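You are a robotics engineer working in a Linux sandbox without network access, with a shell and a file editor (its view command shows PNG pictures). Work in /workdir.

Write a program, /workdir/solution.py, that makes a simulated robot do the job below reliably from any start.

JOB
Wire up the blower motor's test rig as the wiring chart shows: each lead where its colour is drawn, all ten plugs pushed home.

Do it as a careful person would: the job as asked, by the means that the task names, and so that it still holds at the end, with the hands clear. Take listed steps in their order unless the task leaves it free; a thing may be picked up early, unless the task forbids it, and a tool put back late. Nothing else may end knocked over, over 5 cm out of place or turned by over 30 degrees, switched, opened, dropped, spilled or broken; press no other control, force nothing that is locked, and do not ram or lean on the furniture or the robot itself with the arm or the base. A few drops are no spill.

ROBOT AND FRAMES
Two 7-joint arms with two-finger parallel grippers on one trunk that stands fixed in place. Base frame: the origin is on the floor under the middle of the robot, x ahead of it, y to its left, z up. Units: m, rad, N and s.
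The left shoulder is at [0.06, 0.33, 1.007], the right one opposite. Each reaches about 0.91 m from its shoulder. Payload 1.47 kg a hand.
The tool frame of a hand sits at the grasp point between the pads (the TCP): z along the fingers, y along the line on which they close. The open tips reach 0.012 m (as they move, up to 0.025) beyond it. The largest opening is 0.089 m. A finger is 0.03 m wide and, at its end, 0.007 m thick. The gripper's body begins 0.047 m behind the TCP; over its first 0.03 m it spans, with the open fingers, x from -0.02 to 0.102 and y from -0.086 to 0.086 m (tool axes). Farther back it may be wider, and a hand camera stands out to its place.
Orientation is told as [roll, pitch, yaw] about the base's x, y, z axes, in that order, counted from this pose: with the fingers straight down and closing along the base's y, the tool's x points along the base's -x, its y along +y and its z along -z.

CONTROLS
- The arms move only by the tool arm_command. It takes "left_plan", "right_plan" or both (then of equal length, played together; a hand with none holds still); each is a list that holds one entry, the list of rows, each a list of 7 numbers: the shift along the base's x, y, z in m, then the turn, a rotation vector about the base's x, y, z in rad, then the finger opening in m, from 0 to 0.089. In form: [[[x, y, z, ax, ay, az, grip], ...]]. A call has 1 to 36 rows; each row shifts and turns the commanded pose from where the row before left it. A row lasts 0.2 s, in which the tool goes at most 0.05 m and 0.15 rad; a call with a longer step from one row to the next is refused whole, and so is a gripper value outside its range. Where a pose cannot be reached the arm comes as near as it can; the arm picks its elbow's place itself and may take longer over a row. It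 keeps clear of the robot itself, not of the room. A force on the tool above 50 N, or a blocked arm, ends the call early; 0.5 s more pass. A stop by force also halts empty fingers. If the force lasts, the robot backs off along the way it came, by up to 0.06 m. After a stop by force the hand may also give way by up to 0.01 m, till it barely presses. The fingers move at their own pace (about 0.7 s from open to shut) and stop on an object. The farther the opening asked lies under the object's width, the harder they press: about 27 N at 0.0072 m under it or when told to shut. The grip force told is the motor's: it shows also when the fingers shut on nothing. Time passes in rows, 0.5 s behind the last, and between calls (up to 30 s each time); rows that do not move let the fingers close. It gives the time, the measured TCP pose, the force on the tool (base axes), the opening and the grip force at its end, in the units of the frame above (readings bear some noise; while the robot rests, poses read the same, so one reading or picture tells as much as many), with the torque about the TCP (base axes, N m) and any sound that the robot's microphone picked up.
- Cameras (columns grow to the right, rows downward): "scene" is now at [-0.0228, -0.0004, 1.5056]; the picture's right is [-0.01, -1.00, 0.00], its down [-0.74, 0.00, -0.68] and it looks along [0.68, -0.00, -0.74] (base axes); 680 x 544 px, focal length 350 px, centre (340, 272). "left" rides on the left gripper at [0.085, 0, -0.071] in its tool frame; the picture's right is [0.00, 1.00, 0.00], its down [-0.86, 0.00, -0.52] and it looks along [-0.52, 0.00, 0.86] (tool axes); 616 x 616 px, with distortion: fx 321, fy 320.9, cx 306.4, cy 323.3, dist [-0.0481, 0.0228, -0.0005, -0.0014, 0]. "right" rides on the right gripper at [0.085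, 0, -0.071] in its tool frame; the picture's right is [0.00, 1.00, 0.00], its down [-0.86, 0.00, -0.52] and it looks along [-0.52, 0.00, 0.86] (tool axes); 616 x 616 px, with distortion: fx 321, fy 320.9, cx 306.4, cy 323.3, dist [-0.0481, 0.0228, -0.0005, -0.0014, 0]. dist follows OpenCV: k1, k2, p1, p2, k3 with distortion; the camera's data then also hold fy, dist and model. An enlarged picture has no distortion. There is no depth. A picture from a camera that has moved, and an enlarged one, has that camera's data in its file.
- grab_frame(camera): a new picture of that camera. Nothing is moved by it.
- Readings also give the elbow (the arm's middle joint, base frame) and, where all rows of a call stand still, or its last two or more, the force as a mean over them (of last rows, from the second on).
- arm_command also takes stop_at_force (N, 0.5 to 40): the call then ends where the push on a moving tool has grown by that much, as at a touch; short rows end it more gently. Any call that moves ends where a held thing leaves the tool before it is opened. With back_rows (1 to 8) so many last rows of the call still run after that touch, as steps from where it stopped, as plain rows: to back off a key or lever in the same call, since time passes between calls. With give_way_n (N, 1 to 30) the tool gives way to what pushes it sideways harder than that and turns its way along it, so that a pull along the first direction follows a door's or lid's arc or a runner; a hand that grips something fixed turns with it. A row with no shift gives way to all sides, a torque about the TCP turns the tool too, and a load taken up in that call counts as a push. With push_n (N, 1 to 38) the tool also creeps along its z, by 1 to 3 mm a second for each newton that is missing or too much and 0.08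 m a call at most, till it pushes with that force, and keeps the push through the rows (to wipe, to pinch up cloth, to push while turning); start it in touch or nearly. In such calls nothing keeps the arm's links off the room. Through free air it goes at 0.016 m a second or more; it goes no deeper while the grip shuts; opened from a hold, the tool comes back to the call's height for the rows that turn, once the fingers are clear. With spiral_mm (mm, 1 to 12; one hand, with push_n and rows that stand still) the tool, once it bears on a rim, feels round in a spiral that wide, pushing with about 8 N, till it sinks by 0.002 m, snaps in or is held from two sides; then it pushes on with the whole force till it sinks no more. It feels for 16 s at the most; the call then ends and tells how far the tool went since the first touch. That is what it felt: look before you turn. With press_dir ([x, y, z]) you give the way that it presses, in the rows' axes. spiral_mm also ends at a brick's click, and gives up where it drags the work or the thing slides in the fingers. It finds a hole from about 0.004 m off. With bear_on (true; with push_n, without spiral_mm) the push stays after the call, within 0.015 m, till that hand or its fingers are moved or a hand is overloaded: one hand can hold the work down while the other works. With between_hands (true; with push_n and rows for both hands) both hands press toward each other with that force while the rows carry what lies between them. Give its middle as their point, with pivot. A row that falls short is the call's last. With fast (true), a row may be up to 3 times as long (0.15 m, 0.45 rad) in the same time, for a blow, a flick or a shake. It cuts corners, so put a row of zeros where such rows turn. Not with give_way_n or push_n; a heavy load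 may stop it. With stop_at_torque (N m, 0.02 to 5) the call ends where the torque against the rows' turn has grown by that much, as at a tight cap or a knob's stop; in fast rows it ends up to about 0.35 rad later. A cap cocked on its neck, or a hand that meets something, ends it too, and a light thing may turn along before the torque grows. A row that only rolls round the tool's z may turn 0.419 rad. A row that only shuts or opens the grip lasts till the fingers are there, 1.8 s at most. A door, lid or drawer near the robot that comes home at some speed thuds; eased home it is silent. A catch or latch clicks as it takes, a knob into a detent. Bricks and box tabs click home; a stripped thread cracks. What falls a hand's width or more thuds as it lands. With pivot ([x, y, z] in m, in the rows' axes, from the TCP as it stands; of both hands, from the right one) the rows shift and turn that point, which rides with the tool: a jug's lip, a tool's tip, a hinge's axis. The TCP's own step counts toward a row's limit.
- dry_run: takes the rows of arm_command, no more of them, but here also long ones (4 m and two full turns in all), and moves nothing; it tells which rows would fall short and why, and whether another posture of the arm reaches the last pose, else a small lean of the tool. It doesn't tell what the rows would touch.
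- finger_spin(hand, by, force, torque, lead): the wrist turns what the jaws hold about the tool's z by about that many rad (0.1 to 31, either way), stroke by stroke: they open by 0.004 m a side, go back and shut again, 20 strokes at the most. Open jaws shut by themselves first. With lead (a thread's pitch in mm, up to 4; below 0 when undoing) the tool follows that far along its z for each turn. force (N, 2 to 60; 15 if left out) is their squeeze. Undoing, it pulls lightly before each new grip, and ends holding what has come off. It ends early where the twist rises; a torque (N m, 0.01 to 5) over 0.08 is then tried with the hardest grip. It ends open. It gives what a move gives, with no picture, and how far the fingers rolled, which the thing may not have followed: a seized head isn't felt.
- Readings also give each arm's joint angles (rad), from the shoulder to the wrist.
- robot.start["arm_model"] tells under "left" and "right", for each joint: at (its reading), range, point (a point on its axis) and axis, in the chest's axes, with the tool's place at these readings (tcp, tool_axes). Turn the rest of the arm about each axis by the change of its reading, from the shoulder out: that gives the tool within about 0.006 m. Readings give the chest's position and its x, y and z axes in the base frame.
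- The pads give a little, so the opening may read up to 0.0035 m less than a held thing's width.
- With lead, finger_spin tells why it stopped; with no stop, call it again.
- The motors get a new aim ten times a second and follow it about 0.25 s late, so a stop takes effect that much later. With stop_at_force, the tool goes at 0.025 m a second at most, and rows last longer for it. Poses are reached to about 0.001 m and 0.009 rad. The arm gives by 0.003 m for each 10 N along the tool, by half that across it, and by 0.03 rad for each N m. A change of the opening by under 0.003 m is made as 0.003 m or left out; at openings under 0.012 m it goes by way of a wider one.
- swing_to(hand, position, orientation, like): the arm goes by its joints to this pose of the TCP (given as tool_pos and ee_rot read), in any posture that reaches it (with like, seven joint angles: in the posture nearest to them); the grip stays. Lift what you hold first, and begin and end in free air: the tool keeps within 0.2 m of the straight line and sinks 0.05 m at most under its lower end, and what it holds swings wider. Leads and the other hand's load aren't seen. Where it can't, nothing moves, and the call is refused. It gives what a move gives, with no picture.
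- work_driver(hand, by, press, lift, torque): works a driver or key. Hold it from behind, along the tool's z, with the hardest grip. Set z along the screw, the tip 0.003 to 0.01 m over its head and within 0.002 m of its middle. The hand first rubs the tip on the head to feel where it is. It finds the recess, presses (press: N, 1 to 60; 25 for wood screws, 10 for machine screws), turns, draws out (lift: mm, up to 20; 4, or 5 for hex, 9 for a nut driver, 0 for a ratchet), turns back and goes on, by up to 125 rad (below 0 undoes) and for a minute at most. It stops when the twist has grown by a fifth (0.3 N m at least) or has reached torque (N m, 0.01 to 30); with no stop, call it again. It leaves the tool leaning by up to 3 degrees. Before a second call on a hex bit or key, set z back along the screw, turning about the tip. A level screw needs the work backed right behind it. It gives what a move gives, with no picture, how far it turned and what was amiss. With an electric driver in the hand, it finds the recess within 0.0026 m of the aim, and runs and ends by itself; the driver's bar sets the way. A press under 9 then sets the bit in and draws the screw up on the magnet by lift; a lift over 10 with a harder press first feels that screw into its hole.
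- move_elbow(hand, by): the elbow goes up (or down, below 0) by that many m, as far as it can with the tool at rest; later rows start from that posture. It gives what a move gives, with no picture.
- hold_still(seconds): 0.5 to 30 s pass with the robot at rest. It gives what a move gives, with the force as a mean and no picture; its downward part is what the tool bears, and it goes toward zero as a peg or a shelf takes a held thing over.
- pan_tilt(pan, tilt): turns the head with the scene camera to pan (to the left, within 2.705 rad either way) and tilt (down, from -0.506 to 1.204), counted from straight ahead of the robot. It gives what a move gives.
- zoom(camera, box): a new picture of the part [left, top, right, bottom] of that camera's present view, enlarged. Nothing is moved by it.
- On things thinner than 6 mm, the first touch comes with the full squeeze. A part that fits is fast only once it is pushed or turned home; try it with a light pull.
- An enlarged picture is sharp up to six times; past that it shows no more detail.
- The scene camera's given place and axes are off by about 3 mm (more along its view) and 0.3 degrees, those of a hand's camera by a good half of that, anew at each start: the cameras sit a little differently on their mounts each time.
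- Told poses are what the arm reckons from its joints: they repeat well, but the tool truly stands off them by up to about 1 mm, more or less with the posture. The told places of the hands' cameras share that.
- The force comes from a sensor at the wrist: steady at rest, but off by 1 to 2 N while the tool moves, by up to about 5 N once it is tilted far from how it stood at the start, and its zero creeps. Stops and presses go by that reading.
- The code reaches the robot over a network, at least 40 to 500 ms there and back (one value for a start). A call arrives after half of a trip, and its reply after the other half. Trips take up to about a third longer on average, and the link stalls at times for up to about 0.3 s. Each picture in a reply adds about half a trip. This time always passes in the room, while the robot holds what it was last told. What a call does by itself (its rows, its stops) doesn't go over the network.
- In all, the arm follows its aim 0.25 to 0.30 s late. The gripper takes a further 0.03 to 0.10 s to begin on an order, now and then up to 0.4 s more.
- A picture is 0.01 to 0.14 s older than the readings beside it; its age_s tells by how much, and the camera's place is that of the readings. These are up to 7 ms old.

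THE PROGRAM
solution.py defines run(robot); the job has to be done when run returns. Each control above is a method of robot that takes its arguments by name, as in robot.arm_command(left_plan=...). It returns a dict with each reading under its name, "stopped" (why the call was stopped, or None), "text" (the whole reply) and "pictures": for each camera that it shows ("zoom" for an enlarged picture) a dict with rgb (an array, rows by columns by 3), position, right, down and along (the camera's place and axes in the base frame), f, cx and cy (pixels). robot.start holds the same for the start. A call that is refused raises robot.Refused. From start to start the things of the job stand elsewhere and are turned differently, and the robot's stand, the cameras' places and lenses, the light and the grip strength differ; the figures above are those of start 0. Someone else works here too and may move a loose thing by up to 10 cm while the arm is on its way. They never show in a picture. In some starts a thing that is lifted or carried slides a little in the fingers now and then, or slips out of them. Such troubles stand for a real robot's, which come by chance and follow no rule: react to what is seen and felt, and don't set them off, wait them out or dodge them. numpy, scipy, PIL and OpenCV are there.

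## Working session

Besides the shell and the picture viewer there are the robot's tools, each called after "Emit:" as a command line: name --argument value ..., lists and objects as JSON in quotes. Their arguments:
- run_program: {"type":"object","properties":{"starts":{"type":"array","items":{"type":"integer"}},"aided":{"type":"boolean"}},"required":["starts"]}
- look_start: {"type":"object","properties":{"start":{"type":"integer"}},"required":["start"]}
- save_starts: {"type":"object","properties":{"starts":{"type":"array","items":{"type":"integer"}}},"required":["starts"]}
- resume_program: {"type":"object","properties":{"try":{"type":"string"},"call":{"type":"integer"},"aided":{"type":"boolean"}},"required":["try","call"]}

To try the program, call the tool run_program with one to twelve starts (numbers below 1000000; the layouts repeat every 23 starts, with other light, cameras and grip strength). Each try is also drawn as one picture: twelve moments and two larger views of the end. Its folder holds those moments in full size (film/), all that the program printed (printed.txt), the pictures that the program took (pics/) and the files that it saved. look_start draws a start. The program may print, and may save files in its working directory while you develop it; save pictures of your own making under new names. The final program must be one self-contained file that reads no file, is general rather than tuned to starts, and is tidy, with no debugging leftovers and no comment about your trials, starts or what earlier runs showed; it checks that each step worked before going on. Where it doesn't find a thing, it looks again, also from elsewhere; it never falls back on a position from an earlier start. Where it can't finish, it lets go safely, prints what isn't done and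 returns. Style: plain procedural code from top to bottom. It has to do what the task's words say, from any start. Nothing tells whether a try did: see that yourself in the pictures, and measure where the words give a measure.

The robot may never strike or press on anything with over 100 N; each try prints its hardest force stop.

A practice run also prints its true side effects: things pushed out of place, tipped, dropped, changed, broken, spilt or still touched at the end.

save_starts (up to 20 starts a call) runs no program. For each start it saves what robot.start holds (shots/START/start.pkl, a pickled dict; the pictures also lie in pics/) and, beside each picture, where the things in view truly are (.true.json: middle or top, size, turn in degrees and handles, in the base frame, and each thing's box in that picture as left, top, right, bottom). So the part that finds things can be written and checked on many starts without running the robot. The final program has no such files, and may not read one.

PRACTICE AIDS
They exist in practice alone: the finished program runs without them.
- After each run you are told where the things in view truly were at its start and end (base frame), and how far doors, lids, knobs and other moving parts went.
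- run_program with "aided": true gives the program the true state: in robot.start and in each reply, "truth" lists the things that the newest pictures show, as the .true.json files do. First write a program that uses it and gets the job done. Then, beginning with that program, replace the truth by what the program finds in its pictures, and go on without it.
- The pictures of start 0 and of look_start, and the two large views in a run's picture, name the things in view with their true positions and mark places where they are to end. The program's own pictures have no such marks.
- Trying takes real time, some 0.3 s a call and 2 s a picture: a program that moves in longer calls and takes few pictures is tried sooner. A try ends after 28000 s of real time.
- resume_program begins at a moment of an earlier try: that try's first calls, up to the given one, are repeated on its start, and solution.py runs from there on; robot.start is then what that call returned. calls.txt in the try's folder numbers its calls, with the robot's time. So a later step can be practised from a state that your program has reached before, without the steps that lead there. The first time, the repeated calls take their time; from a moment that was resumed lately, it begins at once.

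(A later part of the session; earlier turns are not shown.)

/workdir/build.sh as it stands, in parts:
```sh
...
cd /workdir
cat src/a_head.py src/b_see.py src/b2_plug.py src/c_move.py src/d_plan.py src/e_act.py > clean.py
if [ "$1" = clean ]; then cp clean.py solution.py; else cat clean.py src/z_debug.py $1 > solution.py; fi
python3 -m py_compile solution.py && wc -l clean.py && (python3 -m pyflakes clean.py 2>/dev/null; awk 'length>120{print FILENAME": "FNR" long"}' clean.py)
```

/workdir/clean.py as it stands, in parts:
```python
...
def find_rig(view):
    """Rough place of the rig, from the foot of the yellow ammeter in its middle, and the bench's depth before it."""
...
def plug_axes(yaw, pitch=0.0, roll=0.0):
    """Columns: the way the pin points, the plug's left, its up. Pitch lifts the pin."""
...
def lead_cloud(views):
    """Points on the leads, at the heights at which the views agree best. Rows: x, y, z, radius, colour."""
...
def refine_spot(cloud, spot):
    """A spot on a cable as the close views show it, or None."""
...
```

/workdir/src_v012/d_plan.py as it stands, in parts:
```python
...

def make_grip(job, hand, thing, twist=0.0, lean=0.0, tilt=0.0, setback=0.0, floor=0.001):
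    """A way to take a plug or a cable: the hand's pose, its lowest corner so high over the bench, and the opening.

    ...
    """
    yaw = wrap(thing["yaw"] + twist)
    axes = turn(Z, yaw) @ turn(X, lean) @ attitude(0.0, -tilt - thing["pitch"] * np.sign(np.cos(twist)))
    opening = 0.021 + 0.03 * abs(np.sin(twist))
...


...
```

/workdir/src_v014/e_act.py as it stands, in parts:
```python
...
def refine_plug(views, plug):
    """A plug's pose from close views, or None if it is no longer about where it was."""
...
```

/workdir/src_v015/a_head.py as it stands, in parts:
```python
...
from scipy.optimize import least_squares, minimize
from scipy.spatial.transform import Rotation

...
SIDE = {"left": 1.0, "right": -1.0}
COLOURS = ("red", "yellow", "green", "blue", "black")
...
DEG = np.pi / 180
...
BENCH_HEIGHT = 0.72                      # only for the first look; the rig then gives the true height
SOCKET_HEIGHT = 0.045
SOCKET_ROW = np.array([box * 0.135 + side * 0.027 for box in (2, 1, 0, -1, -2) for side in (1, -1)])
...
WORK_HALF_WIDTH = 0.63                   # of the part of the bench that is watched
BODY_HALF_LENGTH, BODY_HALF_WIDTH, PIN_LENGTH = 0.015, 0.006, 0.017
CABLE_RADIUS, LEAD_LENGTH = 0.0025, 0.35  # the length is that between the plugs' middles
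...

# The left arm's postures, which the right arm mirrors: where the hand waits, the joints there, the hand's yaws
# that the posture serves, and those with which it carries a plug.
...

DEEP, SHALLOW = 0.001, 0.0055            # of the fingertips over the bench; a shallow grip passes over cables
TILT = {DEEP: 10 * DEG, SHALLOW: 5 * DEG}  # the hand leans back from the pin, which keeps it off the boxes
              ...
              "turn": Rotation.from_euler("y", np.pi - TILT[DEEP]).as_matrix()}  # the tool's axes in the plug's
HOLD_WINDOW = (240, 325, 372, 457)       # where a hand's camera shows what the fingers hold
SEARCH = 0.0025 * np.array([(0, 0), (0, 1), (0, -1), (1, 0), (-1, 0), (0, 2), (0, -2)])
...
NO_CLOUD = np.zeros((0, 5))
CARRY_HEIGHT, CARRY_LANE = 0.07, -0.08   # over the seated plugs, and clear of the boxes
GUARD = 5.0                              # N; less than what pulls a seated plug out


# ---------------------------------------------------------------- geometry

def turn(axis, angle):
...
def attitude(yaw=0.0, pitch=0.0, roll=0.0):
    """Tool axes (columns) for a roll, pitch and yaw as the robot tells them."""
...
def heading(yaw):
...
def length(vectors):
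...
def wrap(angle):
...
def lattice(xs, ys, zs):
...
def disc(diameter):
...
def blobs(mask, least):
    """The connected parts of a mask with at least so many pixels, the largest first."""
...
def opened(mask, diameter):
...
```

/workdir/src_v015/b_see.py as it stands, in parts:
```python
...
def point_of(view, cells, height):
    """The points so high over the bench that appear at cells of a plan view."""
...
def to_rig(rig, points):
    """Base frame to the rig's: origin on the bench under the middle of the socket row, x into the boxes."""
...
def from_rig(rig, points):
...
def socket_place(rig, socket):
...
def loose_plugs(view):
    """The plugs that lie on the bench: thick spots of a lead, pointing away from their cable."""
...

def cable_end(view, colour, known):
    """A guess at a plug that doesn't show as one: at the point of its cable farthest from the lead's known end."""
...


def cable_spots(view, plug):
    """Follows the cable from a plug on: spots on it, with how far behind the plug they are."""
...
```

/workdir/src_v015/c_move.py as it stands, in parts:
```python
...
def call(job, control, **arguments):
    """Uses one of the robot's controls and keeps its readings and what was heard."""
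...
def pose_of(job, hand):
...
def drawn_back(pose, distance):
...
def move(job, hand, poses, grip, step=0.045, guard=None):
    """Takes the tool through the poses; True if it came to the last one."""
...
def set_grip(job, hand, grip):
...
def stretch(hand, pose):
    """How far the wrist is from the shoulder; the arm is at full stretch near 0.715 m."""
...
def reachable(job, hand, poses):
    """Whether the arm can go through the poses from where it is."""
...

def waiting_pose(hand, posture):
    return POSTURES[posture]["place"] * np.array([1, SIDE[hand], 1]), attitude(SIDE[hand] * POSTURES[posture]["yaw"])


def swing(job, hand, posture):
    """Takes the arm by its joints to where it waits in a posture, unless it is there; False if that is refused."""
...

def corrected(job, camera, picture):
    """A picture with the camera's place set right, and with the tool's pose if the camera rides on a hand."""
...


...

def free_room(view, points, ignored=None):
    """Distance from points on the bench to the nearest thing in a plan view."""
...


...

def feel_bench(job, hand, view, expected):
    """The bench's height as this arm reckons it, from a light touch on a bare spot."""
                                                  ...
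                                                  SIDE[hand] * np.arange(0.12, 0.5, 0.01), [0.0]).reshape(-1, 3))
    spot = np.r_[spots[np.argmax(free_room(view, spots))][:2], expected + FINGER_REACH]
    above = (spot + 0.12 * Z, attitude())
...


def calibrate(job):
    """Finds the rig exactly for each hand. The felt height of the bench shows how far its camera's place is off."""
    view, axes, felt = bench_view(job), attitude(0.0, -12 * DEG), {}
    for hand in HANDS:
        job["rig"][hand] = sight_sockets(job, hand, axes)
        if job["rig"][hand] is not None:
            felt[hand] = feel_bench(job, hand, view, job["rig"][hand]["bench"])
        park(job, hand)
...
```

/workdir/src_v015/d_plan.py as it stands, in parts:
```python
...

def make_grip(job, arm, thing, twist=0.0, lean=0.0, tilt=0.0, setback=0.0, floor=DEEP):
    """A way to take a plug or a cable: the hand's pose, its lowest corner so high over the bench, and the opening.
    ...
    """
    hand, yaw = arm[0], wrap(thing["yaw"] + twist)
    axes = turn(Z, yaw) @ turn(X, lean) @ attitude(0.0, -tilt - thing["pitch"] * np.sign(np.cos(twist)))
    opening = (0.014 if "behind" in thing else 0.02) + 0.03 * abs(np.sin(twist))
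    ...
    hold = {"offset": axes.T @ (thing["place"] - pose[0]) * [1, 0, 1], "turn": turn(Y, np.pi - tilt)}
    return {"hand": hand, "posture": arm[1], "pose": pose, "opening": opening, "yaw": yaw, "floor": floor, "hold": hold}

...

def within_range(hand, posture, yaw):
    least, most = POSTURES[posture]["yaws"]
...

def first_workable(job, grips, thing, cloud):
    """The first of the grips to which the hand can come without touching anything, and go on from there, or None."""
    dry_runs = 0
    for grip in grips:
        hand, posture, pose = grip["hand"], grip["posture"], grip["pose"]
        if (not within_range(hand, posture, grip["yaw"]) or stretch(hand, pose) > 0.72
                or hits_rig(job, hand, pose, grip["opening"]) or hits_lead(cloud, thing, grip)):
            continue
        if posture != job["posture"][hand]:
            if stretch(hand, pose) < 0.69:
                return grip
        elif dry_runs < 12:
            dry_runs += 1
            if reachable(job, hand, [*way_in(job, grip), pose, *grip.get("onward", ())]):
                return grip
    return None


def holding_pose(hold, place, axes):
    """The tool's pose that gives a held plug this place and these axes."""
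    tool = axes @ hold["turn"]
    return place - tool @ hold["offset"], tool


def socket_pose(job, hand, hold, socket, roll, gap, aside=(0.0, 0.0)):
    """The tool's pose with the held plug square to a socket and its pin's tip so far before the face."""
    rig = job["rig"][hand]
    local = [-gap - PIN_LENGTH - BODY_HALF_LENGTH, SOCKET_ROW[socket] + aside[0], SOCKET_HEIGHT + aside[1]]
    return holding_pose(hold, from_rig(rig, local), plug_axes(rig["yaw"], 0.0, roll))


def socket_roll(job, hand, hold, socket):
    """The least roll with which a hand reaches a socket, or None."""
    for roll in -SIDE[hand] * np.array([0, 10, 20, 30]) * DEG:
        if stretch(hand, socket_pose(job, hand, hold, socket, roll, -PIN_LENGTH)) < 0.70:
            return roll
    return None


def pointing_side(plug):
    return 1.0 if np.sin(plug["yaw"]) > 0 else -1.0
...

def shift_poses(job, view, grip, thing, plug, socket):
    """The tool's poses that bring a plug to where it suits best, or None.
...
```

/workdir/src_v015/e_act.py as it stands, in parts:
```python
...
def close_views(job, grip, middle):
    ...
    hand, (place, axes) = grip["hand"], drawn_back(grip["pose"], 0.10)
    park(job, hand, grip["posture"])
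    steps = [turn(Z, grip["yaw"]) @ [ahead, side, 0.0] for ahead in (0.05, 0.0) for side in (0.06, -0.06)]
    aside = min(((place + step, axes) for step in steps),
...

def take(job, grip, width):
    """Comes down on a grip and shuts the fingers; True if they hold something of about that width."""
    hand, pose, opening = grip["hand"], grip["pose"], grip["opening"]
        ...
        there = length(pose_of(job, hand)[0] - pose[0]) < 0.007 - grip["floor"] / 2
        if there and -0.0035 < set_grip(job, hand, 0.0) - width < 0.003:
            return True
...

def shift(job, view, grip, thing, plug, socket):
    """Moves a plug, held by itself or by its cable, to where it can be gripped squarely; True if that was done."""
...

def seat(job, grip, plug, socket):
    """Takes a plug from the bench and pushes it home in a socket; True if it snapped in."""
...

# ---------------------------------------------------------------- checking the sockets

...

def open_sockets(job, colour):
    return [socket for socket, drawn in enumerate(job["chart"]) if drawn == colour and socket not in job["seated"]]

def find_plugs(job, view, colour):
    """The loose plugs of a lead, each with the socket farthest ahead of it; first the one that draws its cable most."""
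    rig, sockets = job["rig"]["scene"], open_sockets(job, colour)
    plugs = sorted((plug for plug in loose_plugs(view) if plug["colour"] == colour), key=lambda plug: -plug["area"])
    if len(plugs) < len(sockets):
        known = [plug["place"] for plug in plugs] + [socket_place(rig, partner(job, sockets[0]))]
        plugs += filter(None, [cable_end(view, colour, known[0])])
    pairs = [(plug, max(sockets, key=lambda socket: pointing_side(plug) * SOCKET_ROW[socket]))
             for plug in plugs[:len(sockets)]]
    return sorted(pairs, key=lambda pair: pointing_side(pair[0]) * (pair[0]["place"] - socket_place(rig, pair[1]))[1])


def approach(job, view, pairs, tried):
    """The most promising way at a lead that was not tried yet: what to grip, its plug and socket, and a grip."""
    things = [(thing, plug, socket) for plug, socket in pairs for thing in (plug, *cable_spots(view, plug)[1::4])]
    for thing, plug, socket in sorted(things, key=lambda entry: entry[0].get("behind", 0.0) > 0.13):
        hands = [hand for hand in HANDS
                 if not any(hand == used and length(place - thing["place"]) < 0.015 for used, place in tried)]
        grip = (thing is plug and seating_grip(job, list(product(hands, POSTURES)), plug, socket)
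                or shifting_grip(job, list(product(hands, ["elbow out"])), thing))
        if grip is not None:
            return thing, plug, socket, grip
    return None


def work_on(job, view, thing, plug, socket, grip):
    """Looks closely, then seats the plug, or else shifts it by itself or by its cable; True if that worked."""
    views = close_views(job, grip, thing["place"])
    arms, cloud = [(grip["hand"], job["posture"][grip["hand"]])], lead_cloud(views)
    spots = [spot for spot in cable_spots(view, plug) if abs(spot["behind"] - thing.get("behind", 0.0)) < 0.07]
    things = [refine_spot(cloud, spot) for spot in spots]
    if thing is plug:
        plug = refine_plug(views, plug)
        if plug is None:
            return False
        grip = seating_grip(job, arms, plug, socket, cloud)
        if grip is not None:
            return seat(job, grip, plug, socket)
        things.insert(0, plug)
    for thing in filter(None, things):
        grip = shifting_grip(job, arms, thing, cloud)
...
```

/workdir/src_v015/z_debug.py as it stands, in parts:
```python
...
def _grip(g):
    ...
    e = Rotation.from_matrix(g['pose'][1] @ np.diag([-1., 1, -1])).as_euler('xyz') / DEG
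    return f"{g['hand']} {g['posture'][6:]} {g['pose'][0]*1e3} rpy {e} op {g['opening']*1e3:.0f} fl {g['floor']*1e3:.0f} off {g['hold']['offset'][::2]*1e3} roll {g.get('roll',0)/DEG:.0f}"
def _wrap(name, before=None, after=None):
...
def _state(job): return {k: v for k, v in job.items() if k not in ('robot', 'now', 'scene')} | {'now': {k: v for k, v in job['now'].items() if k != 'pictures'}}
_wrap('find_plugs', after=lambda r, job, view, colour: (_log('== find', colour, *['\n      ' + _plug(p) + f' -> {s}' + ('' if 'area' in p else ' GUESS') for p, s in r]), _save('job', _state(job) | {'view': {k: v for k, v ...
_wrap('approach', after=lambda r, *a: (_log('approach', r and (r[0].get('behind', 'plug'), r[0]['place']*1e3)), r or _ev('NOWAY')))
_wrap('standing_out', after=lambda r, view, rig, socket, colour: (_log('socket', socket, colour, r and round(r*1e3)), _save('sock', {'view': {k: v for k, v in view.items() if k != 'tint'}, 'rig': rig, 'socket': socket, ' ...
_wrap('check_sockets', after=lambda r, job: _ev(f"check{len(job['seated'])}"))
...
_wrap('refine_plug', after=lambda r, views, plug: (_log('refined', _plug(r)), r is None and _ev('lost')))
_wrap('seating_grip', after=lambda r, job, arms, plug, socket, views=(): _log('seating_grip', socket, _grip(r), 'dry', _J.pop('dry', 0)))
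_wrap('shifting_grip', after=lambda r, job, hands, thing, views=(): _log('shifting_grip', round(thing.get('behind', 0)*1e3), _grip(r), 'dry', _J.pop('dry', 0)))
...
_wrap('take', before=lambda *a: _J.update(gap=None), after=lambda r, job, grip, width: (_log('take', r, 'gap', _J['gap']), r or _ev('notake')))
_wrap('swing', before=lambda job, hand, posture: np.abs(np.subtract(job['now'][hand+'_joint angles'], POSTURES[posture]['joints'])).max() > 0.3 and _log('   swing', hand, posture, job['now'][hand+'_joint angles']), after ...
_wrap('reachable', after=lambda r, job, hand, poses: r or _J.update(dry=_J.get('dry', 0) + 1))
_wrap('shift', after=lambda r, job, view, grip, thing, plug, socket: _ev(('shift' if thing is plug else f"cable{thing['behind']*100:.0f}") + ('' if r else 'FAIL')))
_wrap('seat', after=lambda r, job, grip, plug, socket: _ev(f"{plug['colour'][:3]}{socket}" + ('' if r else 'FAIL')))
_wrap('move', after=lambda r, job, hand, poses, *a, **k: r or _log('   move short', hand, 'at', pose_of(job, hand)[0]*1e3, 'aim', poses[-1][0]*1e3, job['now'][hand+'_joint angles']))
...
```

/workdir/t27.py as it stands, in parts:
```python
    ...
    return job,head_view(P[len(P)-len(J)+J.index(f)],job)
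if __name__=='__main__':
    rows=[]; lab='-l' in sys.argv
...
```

View /workdir/v/a.png

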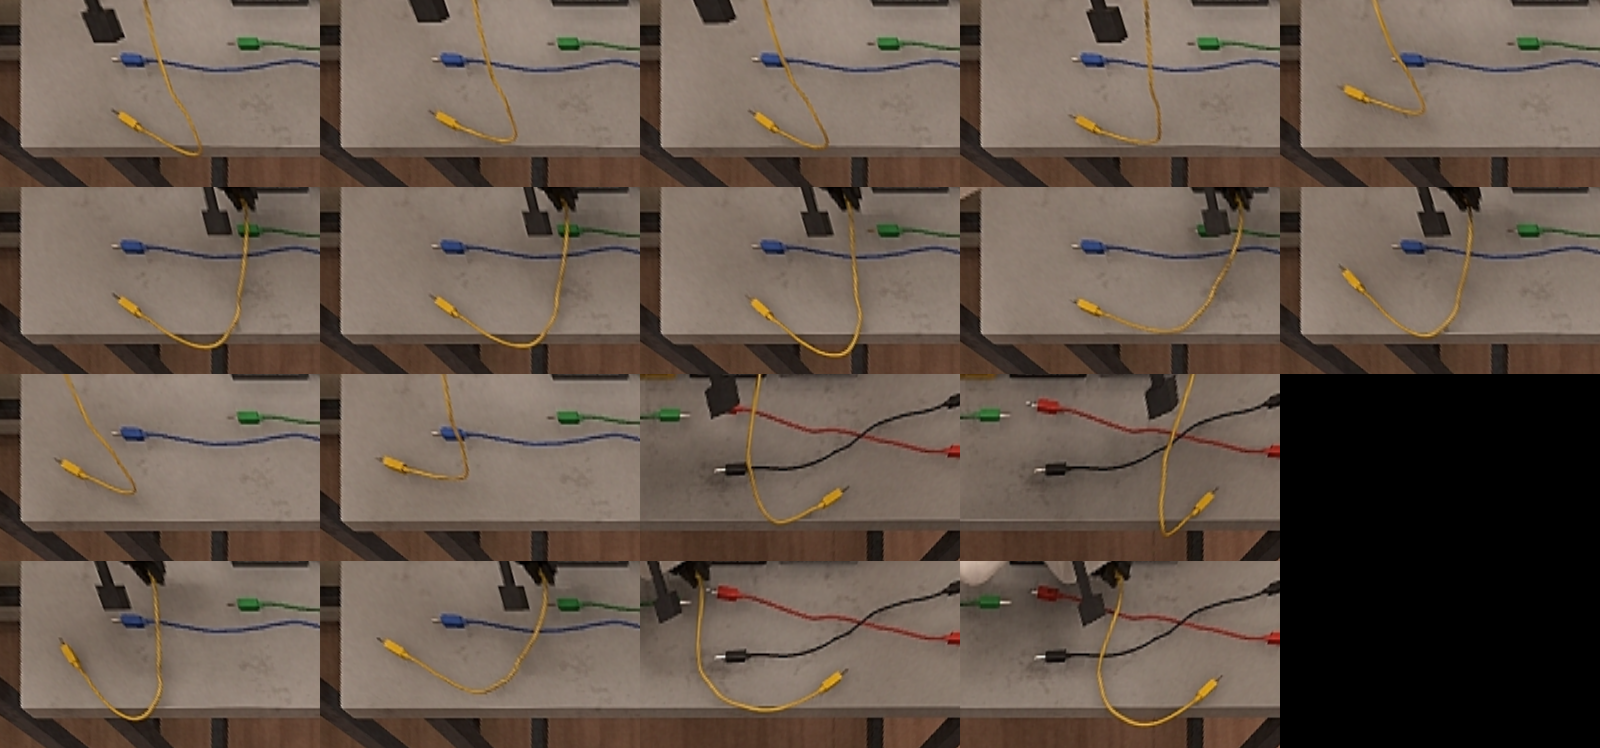

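```bash
cd /workdir && python3 - <<'E'
import re
def edit(p,*pairs):
    s=open(p).read()
    for a,b in pairs:
        if isinstance(a,tuple):
            i=s.index(a[0]); j=s.index(a[1],i) if a[1] else len(s); s=s[:i]+b+s[j:]
        else:
            assert s.count(a)==1,(p,a,s.count(a)); s=s.replace(a,b)
    open(p,'w').write(s)
open('ed.py','w').write('''def edit(p,*pairs):
    p='/workdir/src/'+p; s=open(p).read()
    for a,b in pairs:
        if isinstance(a,tuple):
            i=s.index(a[0]); j=s.index(a[1],i) if a[1] else len(s); s=s[:i]+b+s[j:]
        else:
            assert s.count(a)==1,(p,a,s.count(a)); s=s.replace(a,b)
    open(p,'w').write(s)
''')
edit('src/a_head.py',
 ("from scipy.spatial.transform","from scipy.spatial import cKDTree\nfrom scipy.spatial.transform"),
 (("# The left arm's postures","DEEP, SHALLOW"),'''# For the left arm, which the right one mirrors: where the hand waits, clear of the head camera's view and with the
# elbow out, and the yaws that the hand can take from there.
WAITING_PLACE, WAITING_YAW = np.array([0.34, 0.58, 0.98]), 0.6
WAITING_JOINTS = [-2.15, 1.38, 2.12, 2.22, -1.07, 1.87, -2.35]
LEAST_YAW, MOST_YAW = -70 * DEG, 165 * DEG

'''),
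 ("GUARD = 5.0 ","""HANG_HEIGHT, TOUCH_HEIGHT = 0.44, 0.36   # of a held plug: the other one hangs clear of all leads, or meets the bench
HANG_PITCH = 30 * DEG
LANDING_LAG = np.array([0.07, 0.025])    # a plug that is let down comes to lie so far short of the hand, in x and y
GUARD = 5.0 """))
edit('src/b_see.py',
 ("def cable_end(",'''def covers(view, upper, lower):
    """Whether one lead lies across another, which then shows in pieces that end at it."""
    near = cv2.dilate(np.uint8(view["labels"] == COLOURS.index(upper)), disc(9)) > 0
    return sum((piece & near).any() for piece in blobs(view["labels"] == COLOURS.index(lower), 40)) > 1


def bench_cloud(view, rig, wired):
    """Points on all leads in the head camera's view, with the loops of the wired ones in the air. As in lead_cloud."""
    cloud = [NO_CLOUD]
    for index, colour in enumerate(COLOURS):
        cells = 2 * np.argwhere(opened(view["labels"] == index, 3)[::2, ::2])
        heights = np.interp(to_rig(rig, point_of(view, cells, 0.0))[:, 0], [-0.14, -0.01], [0.015, SOCKET_HEIGHT])
        points = point_of(view, cells, heights if colour in wired else CABLE_RADIUS)
        cloud.append(np.c_[points, np.full((len(points), 2), [CABLE_RADIUS, index])])
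    return np.concatenate(cloud)


def free_room(cloud, points, ignored=None):
    """Level distance from points to the nearest lead, but for one colour."""
    others = cloud[cloud[:, 4] != (COLOURS.index(ignored) if ignored else -1), :2]
    return np.minimum(cKDTree(others).query(points[..., :2])[0], 0.1)


def cable_end('''))
edit('src/c_move.py',
 (("def waiting_pose(","def corrected("),'''def swing(job, hand):
    """Takes the arm by its joints to where it waits, unless it is there; False if that is refused."""
    try:
        if np.abs(np.subtract(job["now"][hand + "_joint angles"], WAITING_JOINTS)).max() > 0.3:
            call(job, "swing_to", hand=hand, position=(WAITING_PLACE * [1, SIDE[hand], 1]).tolist(),
                 orientation=[0.0, 0.0, SIDE[hand] * WAITING_YAW], like=WAITING_JOINTS)
    except job["robot"].Refused:
        return False
    return True


def park(job, hand):
    """Takes the arm up from the bench and to where it waits."""
    place, axes = pose_of(job, hand)
    move(job, hand, [(np.r_[place[:2], max(place[2], BENCH_HEIGHT + 0.13)], axes),
                     (WAITING_PLACE * [1, SIDE[hand], 1], attitude(SIDE[hand] * WAITING_YAW))], 0.024)
    swing(job, hand)


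'''),
 (("def free_room(","# ------"),""),
 ("def feel_bench(job, hand, view, expected)","def feel_bench(job, hand, clutter, expected)"),
 ("free_room(view, spots)","free_room(clutter, spots)"),
 ("    view, axes, felt = bench_view(job), attitude(0.0, -12 * DEG), {}\n","    clutter, axes, felt = bench_cloud(bench_view(job), job[\"rig\"][\"scene\"], ()), attitude(0.0, -12 * DEG), {}\n"),
 ("feel_bench(job, hand, view, job","feel_bench(job, hand, clutter, job"))
edit('src/d_plan.py',
 ("def make_grip(job, arm, thing","def make_grip(job, hand, thing"),
 ("    hand, yaw = arm[0], wrap(thing[\"yaw\"] + twist)\n","    yaw = wrap(thing[\"yaw\"] + twist)\n"),
 ("\"posture\": arm[1], ",""),
 (("def within_range(",None),'''def first_workable(job, grips, thing, cloud):
    """The first of the grips to which the hand can come without touching anything, and go on from there, or None."""
    dry_runs = 0
    for grip in grips:
        hand, pose = grip["hand"], grip["pose"]
        if (dry_runs < 8 and LEAST_YAW < SIDE[hand] * grip["yaw"] < MOST_YAW and stretch(hand, pose) < 0.72
                and not hits_rig(job, hand, pose, grip["opening"]) and not hits_lead(cloud, thing, grip)):
            dry_runs += 1
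            if reachable(job, hand, [*way_in(job, grip), pose, *grip.get("onward", ())]):
                return grip
    return None


def holding_pose(hold, place, axes):
    """The tool's pose that gives a held plug this place and these axes."""
    tool = axes @ hold["turn"]
    return place - tool @ hold["offset"], tool


def socket_pose(job, hand, hold, socket, roll, gap, aside=(0.0, 0.0)):
    """The tool's pose with the held plug square to a socket and its pin's tip so far before the face."""
    rig = job["rig"][hand]
    local = [-gap - PIN_LENGTH - BODY_HALF_LENGTH, SOCKET_ROW[socket] + aside[0], SOCKET_HEIGHT + aside[1]]
    return holding_pose(hold, from_rig(rig, local), plug_axes(rig["yaw"], 0.0, roll))


def socket_roll(job, hand, hold, socket):
    """The least roll with which a hand reaches a socket, or None."""
    for roll in -SIDE[hand] * ROLLS:
        pose = socket_pose(job, hand, hold, socket, roll, -PIN_LENGTH)
        if stretch(hand, pose) < 0.70:
            return None if hits_rig(job, hand, pose, 0.016) else roll
    return None


def carrying_pose(job, hand, hold, local, yaw=0.0, pitch=0.0):
    """The tool's pose that holds a plug at a place in the rig's frame, rolled no more than the reach calls for."""
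    place = from_rig(job["rig"][hand], local)
    poses = [holding_pose(hold, place, plug_axes(yaw, pitch, -SIDE[hand] * roll)) for roll in ROLLS]
    return min(poses, key=lambda pose: max(stretch(hand, pose), 0.67))


def open_sockets(job, colour):
    return [socket for socket, drawn in enumerate(job["chart"]) if drawn == colour and socket not in job["seated"]]


def route(job, hand, plug, hold, goal):
    """The tool's poses from over a plug to the lane before its socket.

    A lead's first plug is lifted until the lead hangs free of all others. Its second plug is then let down on the
    landing spot, and the cable is laid from there to the socket.
    """
    x, y, _ = to_rig(job["rig"][hand], plug["place"])
    if goal["landing"] is None:
        yaw = SIDE[hand] * np.clip(SIDE[hand] * plug["yaw"], -35 * DEG, 75 * DEG)
        return [carrying_pose(job, hand, hold, [min(x, CARRY_LANE), y, CARRY_HEIGHT], yaw)]
    drawn_out = np.clip(y + 0.12 * np.sin(plug["yaw"]), 0.1 - WORK_HALF_WIDTH, WORK_HALF_WIDTH - 0.1)
    poses = [carrying_pose(job, hand, hold, local, 0.0, HANG_PITCH)
             for local in ([CARRY_LANE, drawn_out, HANG_HEIGHT], [*goal["landing"], HANG_HEIGHT])]
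    touch = np.array([*goal["landing"], TOUCH_HEIGHT])
    end = np.array([min(touch[0], CARRY_LANE), SOCKET_ROW[goal["socket"]], CARRY_HEIGHT])
    return poses + [carrying_pose(job, hand, hold, touch + (end - touch) * share, 0.0, HANG_PITCH * (1 - share[2]))
                    for share in ((0, 0, 0), (0.3, 0.45, 0.25), (0.7, 0.8, 0.6), (1, 1, 1))]


def seating_grip(job, hand, plug, goal, cloud=NO_CLOUD):
    """The squarest grip with which a hand can take a plug all the way into a socket, or None."""
    ways = []
    for floor, setback, twist, lean in product((DEEP, SHALLOW), (0.007, 0.011), (0, 10, -10, 20, -20), (0, 8, -8)):
        if lean and (floor == SHALLOW or abs(twist) > 10):
            continue
        grip = make_grip(job, hand, plug, twist * DEG, lean * DEG, TILT[floor], setback, floor)
        grip["roll"] = socket_roll(job, hand, grip["hold"], goal["socket"])
        if grip["roll"] is not None:
            grip["onward"] = [drawn_back(grip["pose"], 0.06), *route(job, hand, plug, grip["hold"], goal),
                              socket_pose(job, hand, grip["hold"], goal["socket"], grip["roll"], -PIN_LENGTH)]
            ways.append((abs(twist) + 1.5 * abs(lean) + 3000 * floor + 3000 * setback, grip))
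    return first_workable(job, [grip for _, grip in sorted(ways, key=lambda way: way[0])], plug, cloud)


def shifting_grip(job, hand, thing, cloud=NO_CLOUD):
    """A grip, either way round, that is good enough to move a plug or a cable on the bench, or None."""
    styles = [(0, 0.0, 0.0007)] if "behind" in thing else [
        (lean, setback, floor) for lean, floor in ((0, DEEP), (0, SHALLOW), (11, DEEP), (-11, DEEP))
        for setback in (0.003, 0.012, -0.008, 0.019, -0.017)]
    ways = [(abs(twist) + 2 * abs(lean) + 1000 * abs(setback) + 3000 * floor + reverse / 18,
             (reverse + twist) * DEG, lean * DEG, 0.0, setback, floor)
            for reverse, twist, (lean, setback, floor) in product((0, 180), (0, 20, -20), styles)]
    return first_workable(job, (make_grip(job, hand, thing, *way) for _, *way in sorted(ways)), thing, cloud)


def drawbacks(job, clutter, colour, sockets, places, yaw):
    """How badly places suit a plug that is to be gripped squarely for one of the sockets: for room, and for reach."""
    rig = job["rig"]["scene"]
    body = places[:, None] + np.outer([-0.03, -0.01, 0.005, 0.02], heading(yaw))
    crowding = np.maximum(0.04 - free_room(clutter, body, colour).min(1), 0)
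    x = to_rig(rig, places)[:, 0]
    cornered = np.maximum(x + 0.075, 0) + 0.5 * np.maximum(0.07 - rig["apron"] - x, 0)
    overreach = [np.maximum(stretch(hand, holding_pose(USUAL_HOLD, places, plug_axes(yaw))) - 0.665, 0)
                 + 0.06 * max(LEAST_YAW + 25 * DEG - SIDE[hand] * yaw, SIDE[hand] * yaw - MOST_YAW + 10 * DEG, 0)
                 for hand in HANDS if any(socket_roll(job, hand, USUAL_HOLD, socket) is not None for socket in sockets)]
    return crowding + cornered + np.min(overreach or [1.0], 0)


def landings(job, clutter, hand, socket):
    """Spots over which a hand can let a lead's second plug down while it takes the first to a socket, with costs."""
    rig, colour = job["rig"]["scene"], job["chart"][socket]
    other = next(other for other in open_sockets(job, colour) if other != socket)
    for side, span in product((1, -1), np.arange(0.13, 0.26, 0.015)):
        spots = lattice(np.arange(-0.175, -0.08, 0.01), [SOCKET_ROW[socket] + side * span], [BODY_HALF_WIDTH])
        yaw = side * np.interp(span, [0.13, 0.26], [30, 65]) * DEG
        costs = drawbacks(job, clutter, colour, [other], from_rig(rig, spots), yaw) + 0.08 * abs(span - 0.2)
        costs += 0.025 * (side * (SOCKET_ROW[other] - SOCKET_ROW[socket]) < 0)
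        for cost, spot in zip(costs, spots[:, :2] + LANDING_LAG * [1, side]):
            if stretch(hand, carrying_pose(job, hand, USUAL_HOLD, [*spot, HANG_HEIGHT], 0.0, HANG_PITCH)) < 0.69:
                yield cost, spot


def best_goal(job, clutter, hand, colour):
    """The socket to which a hand had best take a plug, and where the other plug lands if it is loose; or None."""
    goals, sockets = [], open_sockets(job, colour)
    for socket in sockets:
        roll = socket_roll(job, hand, USUAL_HOLD, socket)
        if roll is not None:
            goals += [{"socket": socket, "landing": spot, "cost": cost + 0.03 * roll ** 2}
                      for cost, spot in (landings(job, clutter, hand, socket) if len(sockets) > 1 else [(0.0, None)])]
    return min(goals, key=lambda goal: goal["cost"], default=None)


def shift_poses(job, clutter, grip, thing, plug):
    """The tool's poses that bring a plug to where it suits best, or None.

    The plug goes along stiffly if it is held by itself or close behind; else it trails.
    """
    rig, hand, behind = job["rig"]["scene"], grip["hand"], thing.get("behind", 0.0)
    start, sockets = to_rig(rig, thing["place"]), open_sockets(job, plug["colour"])
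    spots = lattice(np.arange(-0.175, -0.07, 0.015), start[1] + np.arange(-0.3, 0.3, 0.015), [start[2]])
    spots = spots[(length(spots - start) > 0.025) & (np.abs(spots[..., 1]) < WORK_HALF_WIDTH - 0.1)]
    for socket in job["seated"]:
        if job["chart"][socket] == plug["colour"]:
            spots = spots[length(spots - [-0.06, SOCKET_ROW[socket], SOCKET_HEIGHT]) < LEAD_LENGTH - 0.08 - behind]
    spots, ways = from_rig(rig, spots), []
    for most in (90, 70, 40) if behind < 0.07 else (180,):
        swivel = np.clip(plug["yaw"], -most * DEG, most * DEG) - plug["yaw"]
        if behind < 0.07:
            places = spots + turn(Z, swivel) @ (plug["place"] - thing["place"])
        else:
            drawn = np.minimum(length(plug["place"] - thing["place"]) / length(plug["place"] - spots), 1.0)
            places = spots + (plug["place"] - spots) * drawn[:, None]
        travel = spots - thing["place"]
        pushing = np.maximum(-travel @ heading(thing["yaw"]), 0) if behind < 0.07 else 0.0
        costs = (drawbacks(job, clutter, plug["colour"], sockets, places, plug["yaw"] + swivel) + 0.05 * length(travel)
                 + 0.1 * pushing + 0.008 * abs(swivel) + 0.03 * (length(places - plug["place"]) < 0.025))
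        ways += [(cost, swivel, *spot) for cost, spot in zip(costs, spots)]
    dry_runs = 0
    for _, swivel, *spot in sorted(ways):
        down = (spot + turn(Z, swivel) @ (grip["pose"][0] - thing["place"]) + 0.001 * Z,
                turn(Z, swivel) @ grip["pose"][1])
        poses = [drawn_back(grip["pose"], 0.04), (down[0] + 0.04 * Z, down[1]), down]
        if (dry_runs < 20 and LEAST_YAW < SIDE[hand] * (grip["yaw"] + swivel) < MOST_YAW and stretch(hand, down) < 0.70
                and not hits_rig(job, hand, down, grip["opening"])):
            dry_runs += 1
            if reachable(job, hand, [*way_in(job, grip), *poses]):
                return poses
    return None
'''))
edit('src/a_head.py',("HOLD_WINDOW =","ROLLS = np.arange(0, 41, 5) * DEG        # about the pin, toward the shoulder; they lengthen the reach\nHOLD_WINDOW ="))
edit('src/e_act.py',
 ("    park(job, hand, grip[\"posture\"])\n",""),
 ("def take(job, grip, width):\n    \"\"\"Comes down on a grip and shuts the fingers; True if they hold something of about that width.\"\"\"",
  "def take(job, grip, width):\n    \"\"\"Comes down on a grip and shuts the fingers; True if they hold a thing of that width, flat or on its edge.\"\"\""),
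 ("-0.0035 < set_grip(job, hand, 0.0) - width < 0.003","width - 0.0035 < set_grip(job, hand, 0.0) < 1.5 * width"),
 ("def shift(job, view, grip, thing, plug, socket):","def shift(job, clutter, grip, thing, plug):"),
 ("shift_poses(job, view, grip, thing, plug, socket)","shift_poses(job, clutter, grip, thing, plug)"),
 (("def seat(job, grip, plug, socket):","# ---------------------------------------------------------------- checking"),'''def seat(job, grip, plug, goal):
    """Takes a plug from the bench and pushes it home in a socket; True if it snapped in."""
    hand, colour, socket, roll = grip["hand"], plug["colour"], goal["socket"], grip["roll"]
    if not take(job, grip, 2 * BODY_HALF_WIDTH):
        return False
    place, axes = pose_of(job, hand)
    expected = dict(grip["hold"], offset=axes.T @ (plug["place"] - place) * [1, 0, 1])
    lifted = move(job, hand, [drawn_back((place, axes), 0.02)], 0.0, guard=GUARD)
    hold = check_hold(job, hand, colour, expected) or expected
    poses, over = [drawn_back((place, axes), 0.06), *route(job, hand, plug, hold, goal)], CARRY_HEIGHT - SOCKET_HEIGHT
    for searched in (SEARCH[:1], SEARCH):
        if not (lifted and holds(job, hand) and move(job, hand, poses, 0.0, guard=GUARD)):
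            break
        hold = check_hold(job, hand, colour, expected) or hold
        if not move(job, hand, [socket_pose(job, hand, hold, socket, roll, 0.025, (0.0, over))], 0.0, guard=GUARD):
            break
        if insert(job, hand, hold, socket, roll, searched):
            let_go(job, hand)
            return True
        poses = [socket_pose(job, hand, hold, socket, roll, 0.05, (0.0, over))]
    put_down(job, hand)
    return False


'''),
 (("def open_sockets(job, colour):",None),'''def find_plugs(job, view, colour):
    """The loose plugs of a lead; a guess stands in for one that doesn't show."""
    wanted = len(open_sockets(job, colour))
    plugs = sorted((plug for plug in loose_plugs(view) if plug["colour"] == colour), key=lambda plug: -plug["area"])
    if len(plugs) < wanted:
        known = [socket_place(job["rig"]["scene"], socket) for socket in job["seated"]
                 if job["chart"][socket] == colour] + [plug["place"] for plug in plugs]
        plugs += filter(None, [cable_end(view, colour, known[0] if known else None)])
    return plugs[:wanted]


def ways_at(job, view, clutter, colour):
    """The ways to go on with a lead: a hand seats a plug, or shifts it by itself or by its cable.

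    Their rank puts a half-wired lead first, then those that lie under no loose lead, and seating before shifting.
    """
    sockets = open_sockets(job, colour)
    load = sum(covers(view, other, colour) for other in COLOURS if other != colour and len(open_sockets(job, other)) > 1)
    for hand in HANDS:
        goal = best_goal(job, clutter, hand, colour)
        for plug in find_plugs(job, view, colour):
            way = {"hand": hand, "plug": plug, "thing": plug, "goal": None}
            cost = drawbacks(job, clutter, colour, sockets, plug["place"][None], plug["yaw"])[0]
            cost += 0.0 if "area" in plug else 0.05
            if goal is not None:
                yield dict(way, goal=goal, rank=(len(sockets), load, cost + goal["cost"]))
            for thing in (plug, *cable_spots(view, plug)[1::4]):
                yield dict(way, thing=thing, rank=(len(sockets), load, 1.0 + cost + thing.get("behind", 0.0)
                                                   - 0.05 * SIDE[hand] * thing["place"][1]))


def same_way(way, other):
    return (way["hand"] == other["hand"] and (way["goal"] is None) == (other["goal"] is None)
            and length(way["thing"]["place"] - other["thing"]["place"]) < 0.015)


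def approach(job, view, clutter, colours, failed):
    """The best way at one of these leads for which there is a grip and which has not failed before, or None."""
    ways = [way for colour in colours for way in ways_at(job, view, clutter, colour)
            if not any(same_way(way, other) for other in failed[colour])]
    for way in sorted(ways, key=lambda way: way["rank"]):
        grip = (seating_grip(job, way["hand"], way["plug"], way["goal"]) if way["goal"]
                else shifting_grip(job, way["hand"], way["thing"]))
        if grip is not None:
            return dict(way, grip=grip)
    return None


def work_on(job, view, clutter, way):
    """Looks closely, chooses the grip anew, and seats or shifts the plug; True if that worked."""
    hand, plug, thing = way["hand"], way["plug"], way["thing"]
    views = close_views(job, way["grip"], thing["place"])
    cloud = lead_cloud(views)
    things = [refine_spot(cloud, spot) for spot in cable_spots(view, plug)
              if abs(spot["behind"] - thing.get("behind", 0.0)) < 0.07]
    if thing is plug:
        plug = refine_plug(views, plug)
        if plug is None:
            return False
        things.insert(0, plug)
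    if way["goal"]:
        grip = seating_grip(job, hand, plug, way["goal"], cloud)
        return grip is not None and seat(job, grip, plug, way["goal"])
    for thing in filter(None, things):
        grip = shifting_grip(job, hand, thing, cloud)
        if grip is not None:
            return shift(job, clutter, grip, thing, plug)
    return False


def wire_leads(job):
    """Works on the leads until all plugs are seated, or no way at them is left."""
    goes, failed = dict.fromkeys(COLOURS, 14), {colour: [] for colour in COLOURS}
    while True:
        if job["in doubt"] or "pop" in job["sounds"]:
            check_sockets(job)
        colours = [colour for colour in COLOURS if open_sockets(job, colour) and goes[colour]]
        if not colours:
            return
        view = bench_view(job)
        clutter = bench_cloud(view, job["rig"]["scene"], [job["chart"][socket] for socket in job["seated"]
                                                          if not open_sockets(job, job["chart"][socket])])
        way = approach(job, view, clutter, colours, failed)
        if way is None:
            return
        colour = way["plug"]["colour"]
        goes[colour] -= 1
        failed[colour] = [] if work_on(job, view, clutter, way) else failed[colour] + [way]
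        park(job, way["hand"])


def run(robot):
    job = {"robot": robot, "now": dict(robot.start), "sounds": "", "rig": {}, "seated": set(), "in doubt": False,
           "aims": {hand: [np.zeros(2)] for hand in HANDS},
           "bias": {camera: np.zeros(3) for camera in ("scene", *HANDS)}}
    for hand in HANDS:
        if not swing(job, hand):
            park(job, hand)
    if not (survey(job) and calibrate(job)):
        print("Not done: the rig or its chart was not found, so nothing is wired.")
        return
    for _ in range(3):
        wire_leads(job)
        check_sockets(job)
        if len(job["seated"]) == len(SOCKET_ROW):
            break
    missing = [f"{colour} plug in socket {socket + 1}" for socket, colour in enumerate(job["chart"])
               if socket not in job["seated"]]
    print("Not done: " + ", ".join(missing) if missing else "All ten plugs are home.")
'''))
edit('src/z_debug.py',
 (" {g['posture'][6:]}",""),
 (("_wrap('find_plugs'","_wrap('standing_out'"),'''def _app(job, view, clutter, colours, failed):
    _save('job', _state(job) | {'view': {k: v for k, v in view.items() if k != 'tint'}})
    _J['c0'] = _N[0]; _log('== find', *[c[:3] + '<' + o[:3] for c in colours for o in colours if o != c and covers(view, o, c)], 'x')
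def _app2(r, *a):
    if not r: return _ev('NOWAY')
    g = r['goal']; rig = _J['job']['rig']['scene']
    _log('approach', r['hand'], _plug(r['plug']), '' if 'area' in r['plug'] else 'GUESS', 'behind', round(r['thing'].get('behind', 0)*1e3), 'rank', r['rank'][:2], f"{r['rank'][2]*1e3:.0f}", g and (g['socket'], g['landing'] is not None and from_rig(rig, [*g['landing'], 0])[:2]*1e3, round(g['cost']*1e3)))
_wrap('approach', before=_app, after=_app2)
'''),
 ("lambda r, job, arms, plug, socket, views=(): _log('seating_grip', socket,","lambda r, job, hand, plug, goal, views=(): _log('seating_grip', hand, plug['colour'], goal['socket'],"),
 (("_wrap('swing'","_wrap('reachable'"),"_wrap('swing', before=lambda job, hand: np.abs(np.subtract(job['now'][hand+'_joint angles'], WAITING_JOINTS)).max() > 0.3 and _log('   swing', hand, job['now'][hand+'_joint angles']), after=lambda r, *a: r or _ev('REFUSED'))\n"),
 ("lambda r, job, view, grip, thing, plug, socket: _ev((","lambda r, job, view, grip, thing, plug: _ev(("),
 ("lambda r, job, grip, plug, socket: _ev(f\"{plug['colour'][:3]}{socket}\"","lambda r, job, grip, plug, goal: _ev(f\"{plug['colour'][:3]}{goal['socket']}{grip['hand'][0].upper()}\""))
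E
./build.sh; cat > t26.py <<'E'
# approach on saved head views
import t19; from t27 import *
import time
np.set_printoptions(precision=0,suppress=True,linewidth=200)
t19.reachable=lambda job,hand,poses: max(stretch(hand,p) for p in poses)<0.72
t19.pose_of=lambda job,hand: (WAITING_PLACE*[1,SIDE[hand],1],attitude(SIDE[hand]*0.6))
def g2s(g): return g and f"rpy{Rotation.from_matrix(g['pose'][1] @ np.diag([-1., 1, -1])).as_euler('xyz')/DEG} roll{g.get('roll',0)/DEG:.0f}"
for f in sorted(glob.glob(sys.argv[1])):
    job=pickle.load(open(f,'rb')); view=job['view']; rig=job['rig']['scene']
    colours=[c for c in COLOURS if open_sockets(job,c)]
    t=time.time(); clutter=bench_cloud(view,rig,[c for c in COLOURS if c not in colours]); w=approach(job,view,clutter,colours,{c:[] for c in COLOURS})
    s=f"{f[5:-4]} "+' '.join(c[:3]+'<'+o[:3] for c in colours for o in colours if o!=c and covers(view,o,c))
    if w:
        p=w['plug']; g=w['goal']; s+=f" | {w['hand'][0]} {p['colour']} {p['place'][:2]*1e3}{p['yaw']/DEG:.0f} rank {w['rank'][2]*1e3:.0f} {g2s(w['grip'])}"
        if g: s+=f" > {g['socket']} {g['landing'] is not None and from_rig(rig,[*g['landing'],0])[:2]*1e3}"
        else:
            ps=shift_poses(job,clutter,w['grip'],w['thing'],p); s+=f" SHIFT {w['thing'].get('behind',0)*1e3:.0f}->{ps and ps[-1][0][:2]*1e3}"
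    else: s+=' NOWAY'
    print(s,f'{time.time()-t:.1f}s')
E
python3 t26.py 'runs/015_*/job_003*.pkl'; python3 t26.py 'runs/015_start2/job_*.pkl'
```

```text
1238 clean.py
clean.py: 1147 long
015_start0/job_0035 red<bla gre<blu gre<bla | r black [ 591. -415.]-79 rank 1 rpy[  0. -10. -79.] roll5 > 3 [ 676. -113.] 1.8s
015_start15/job_0035 yel<gre yel<bla bla<red bla<gre bla<blu | r green [610. -33.]-92 rank 39 rpy[  0. -10. -92.] roll0 > 8 [614.  -3.] 1.8s
015_start2/job_0035  | r black [ 575. -427.]-97 rank 1 rpy[ -0. -10. -97.] roll10 > 3 [ 615. -113.] 1.8s
015_start22/job_0035 red<bla gre<yel gre<bla bla<red bla<yel bla<gre bla<blu | l blue [532. 521.]96 rank 38 rpy[  0. -10.  96.] roll-0 > 7 [ 604. -284.] 1.7s
015_start4/job_0035 red<bla bla<red | r green [ 606. -135.]-90 rank 38 rpy[  0. -10. -90.] roll0 > 5 [ 614. -346.] 1.8s
015_start5/job_0035 red<bla blu<yel blu<bla bla<red bla<gre | l yellow [619. 375.]76 rank 31 rpy[  0. -10.  76.] roll-0 > 1 [644.  23.] 1.8s
015_start2/job_0035  | r black [ 575. -427.]-97 rank 1 rpy[ -0. -10. -97.] roll10 > 3 [ 615. -113.] 1.7s
015_start2/job_0055 yel<blu yel<bla blu<gre blu<bla | r black [ 575. -427.]-98 rank 4 rpy[  0. -10. -98.] roll10 > 3 [ 615. -143.] 1.8s
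015_start2/job_0090 red<blu red<bla bla<blu | r blue [582. -12.]76 rank 38 rpy[ -0. -10.  66.] roll0 > 7 False 1.5s
015_start2/job_0126 red<bla | r black [ 575. -427.]-97 rank 1 rpy[  0. -10. -97.] roll10 > 3 [ 615. -113.] 1.4s
015_start2/job_0144 red<bla | r black [ 575. -427.]-97 rank 1 rpy[  0. -10. -97.] roll10 > 3 [ 615. -113.] 1.4s
015_start2/job_0164 red<bla | r black [ 575. -427.]-97 rank 14 rpy[  0. -10. -97.] roll10 > 3 [ 585. -113.] 1.4s
015_start2/job_0199 yel<red yel<bla | l red [570.  25.]-84 rank 37 rpy[  0. -10. -64.] roll-0 > 2 False 1.0s
015_start2/job_0210 yel<red yel<bla | l red [570.  25.]-84 rank 37 rpy[  0. -10. -64.] roll-0 > 2 False 1.0s
015_start2/job_0220 yel<red yel<bla | l red [570.  25.]-84 rank 37 rpy[  0. -10. -64.] roll-0 > 2 False 1.0s
015_start2/job_0230 yel<red yel<bla | l red [570.  25.]-84 rank 37 rpy[  0. -10. -64.] roll-0 > 2 False 1.1s
015_start2/job_0240 yel<red yel<bla | l red [570.  25.]-84 rank 37 rpy[  0. -10. -64.] roll-0 > 2 False 1.1s
015_start2/job_0251 yel<red yel<bla | l red [570.  25.]-84 rank 37 rpy[  0. -10. -64.] roll-0 > 2 False 1.2s
015_start2/job_0271 yel<red yel<bla gre<red gre<yel gre<bla | l red [534. 156.]-52 rank 47 rpy[  0. -10. -52.] roll-0 > 2 False 1.2s
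015_start2/job_0289 yel<red yel<bla gre<red gre<yel gre<bla | l red [527. 149.]-58 rank 57 rpy[  0. -10. -58.] roll-0 > 2 False 1.1s
015_start2/job_0309 yel<red yel<bla | l red [612.  58.]-57 rank 49 rpy[  0. -10. -57.] roll-0 > 2 False 1.2s
015_start2/job_0347 yel<bla | r black [ 575. -427.]-98 rank 1 rpy[  0. -10. -98.] roll10 > 3 [ 615. -113.] 1.1s
015_start2/job_0385 yel<gre yel<bla bla<gre | l green [555.  44.]110 rank 39 rpy[  0. -10. 110.] roll-0 > 5 False 0.8s
015_start2/job_0405 yel<bla bla<gre | l green [603.  28.]70 rank 23 rpy[ -0. -10.  70.] roll-0 > 5 False 0.8s
015_start2/job_0442 yel<bla | r black [ 575. -427.]-97 rank 3 rpy[  0. -10. -97.] roll0 > 6 [606. 161.] 0.7s
015_start2/job_0478  | l yellow [625. 308.]65 rank 45 rpy[  0. -10.  55.] roll-0 > 1 False 0.4s
015_start2/job_0498  | l yellow [537. 291.]82 rank 37 rpy[  0. -10.  82.] roll-0 > 1 False 0.4s
015_start2/job_0534  | r black [ 575. -427.]-97 rank 5 rpy[  0. -10. -97.] roll0 > 6 [606.  71.] 0.4s
015_start2/job_0554  | r black [ 580. -388.]-92 rank 5 rpy[  0. -10. -92.] roll0 > 6 [606.  71.] 0.4s
015_start2/job_0591  | r black [ 589. -177.]-75 rank 39 rpy[  0. -10. -75.] roll0 > 6 False 0.1s
015_start2/job_0611  | r black [ 527. -110.]-75 rank 10 rpy[ -0. -10. -75.] roll0 > 6 False 0.1s
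```

```bash
cd /workdir && cat > t29.py <<'E'
# label maps of first head views of many runs
from t27 import *
def first_view(run):
    P=head_pairs(run); pics=[load(f) for f in P[1 if len(P)>1 and '010' not in run else 0]]
    it=iter(pics); t19.head_picture=lambda job,pts: next(it); job={'rig':{'scene':{'bench':0.72}}}
    pics0=[load(f) for f in P[0]]; it=iter(pics0+pics); job['rig']['scene']=find_rig(bench_view(job)); return job,bench_view(job)
if __name__=='__main__':
    rows=[]
    for run in sorted(glob.glob(sys.argv[1]))[:int(sys.argv[2])]:
        job,v=first_view(run); L=PAL[v['labels']][80:340,200:1480][::-1,::-1].copy()
        s=run[5:]+' '+' '.join(c[:3]+'<'+o[:3] for c in COLOURS for o in COLOURS if o!=c and covers(v,o,c)); print(s)
        cv2.putText(L,s,(5,255),0,0.6,(0,0,255),1); rows.append(L)
    cv2.imwrite('v/a.png',np.vstack(rows[:6]))
E
python3 t29.py 'runs/015_*' 6
```

```text
015_start0 red<bla
015_start15 bla<red
015_start2 
015_start22 red<bla bla<red
015_start4 red<bla bla<red
015_start5 red<bla bla<red
```

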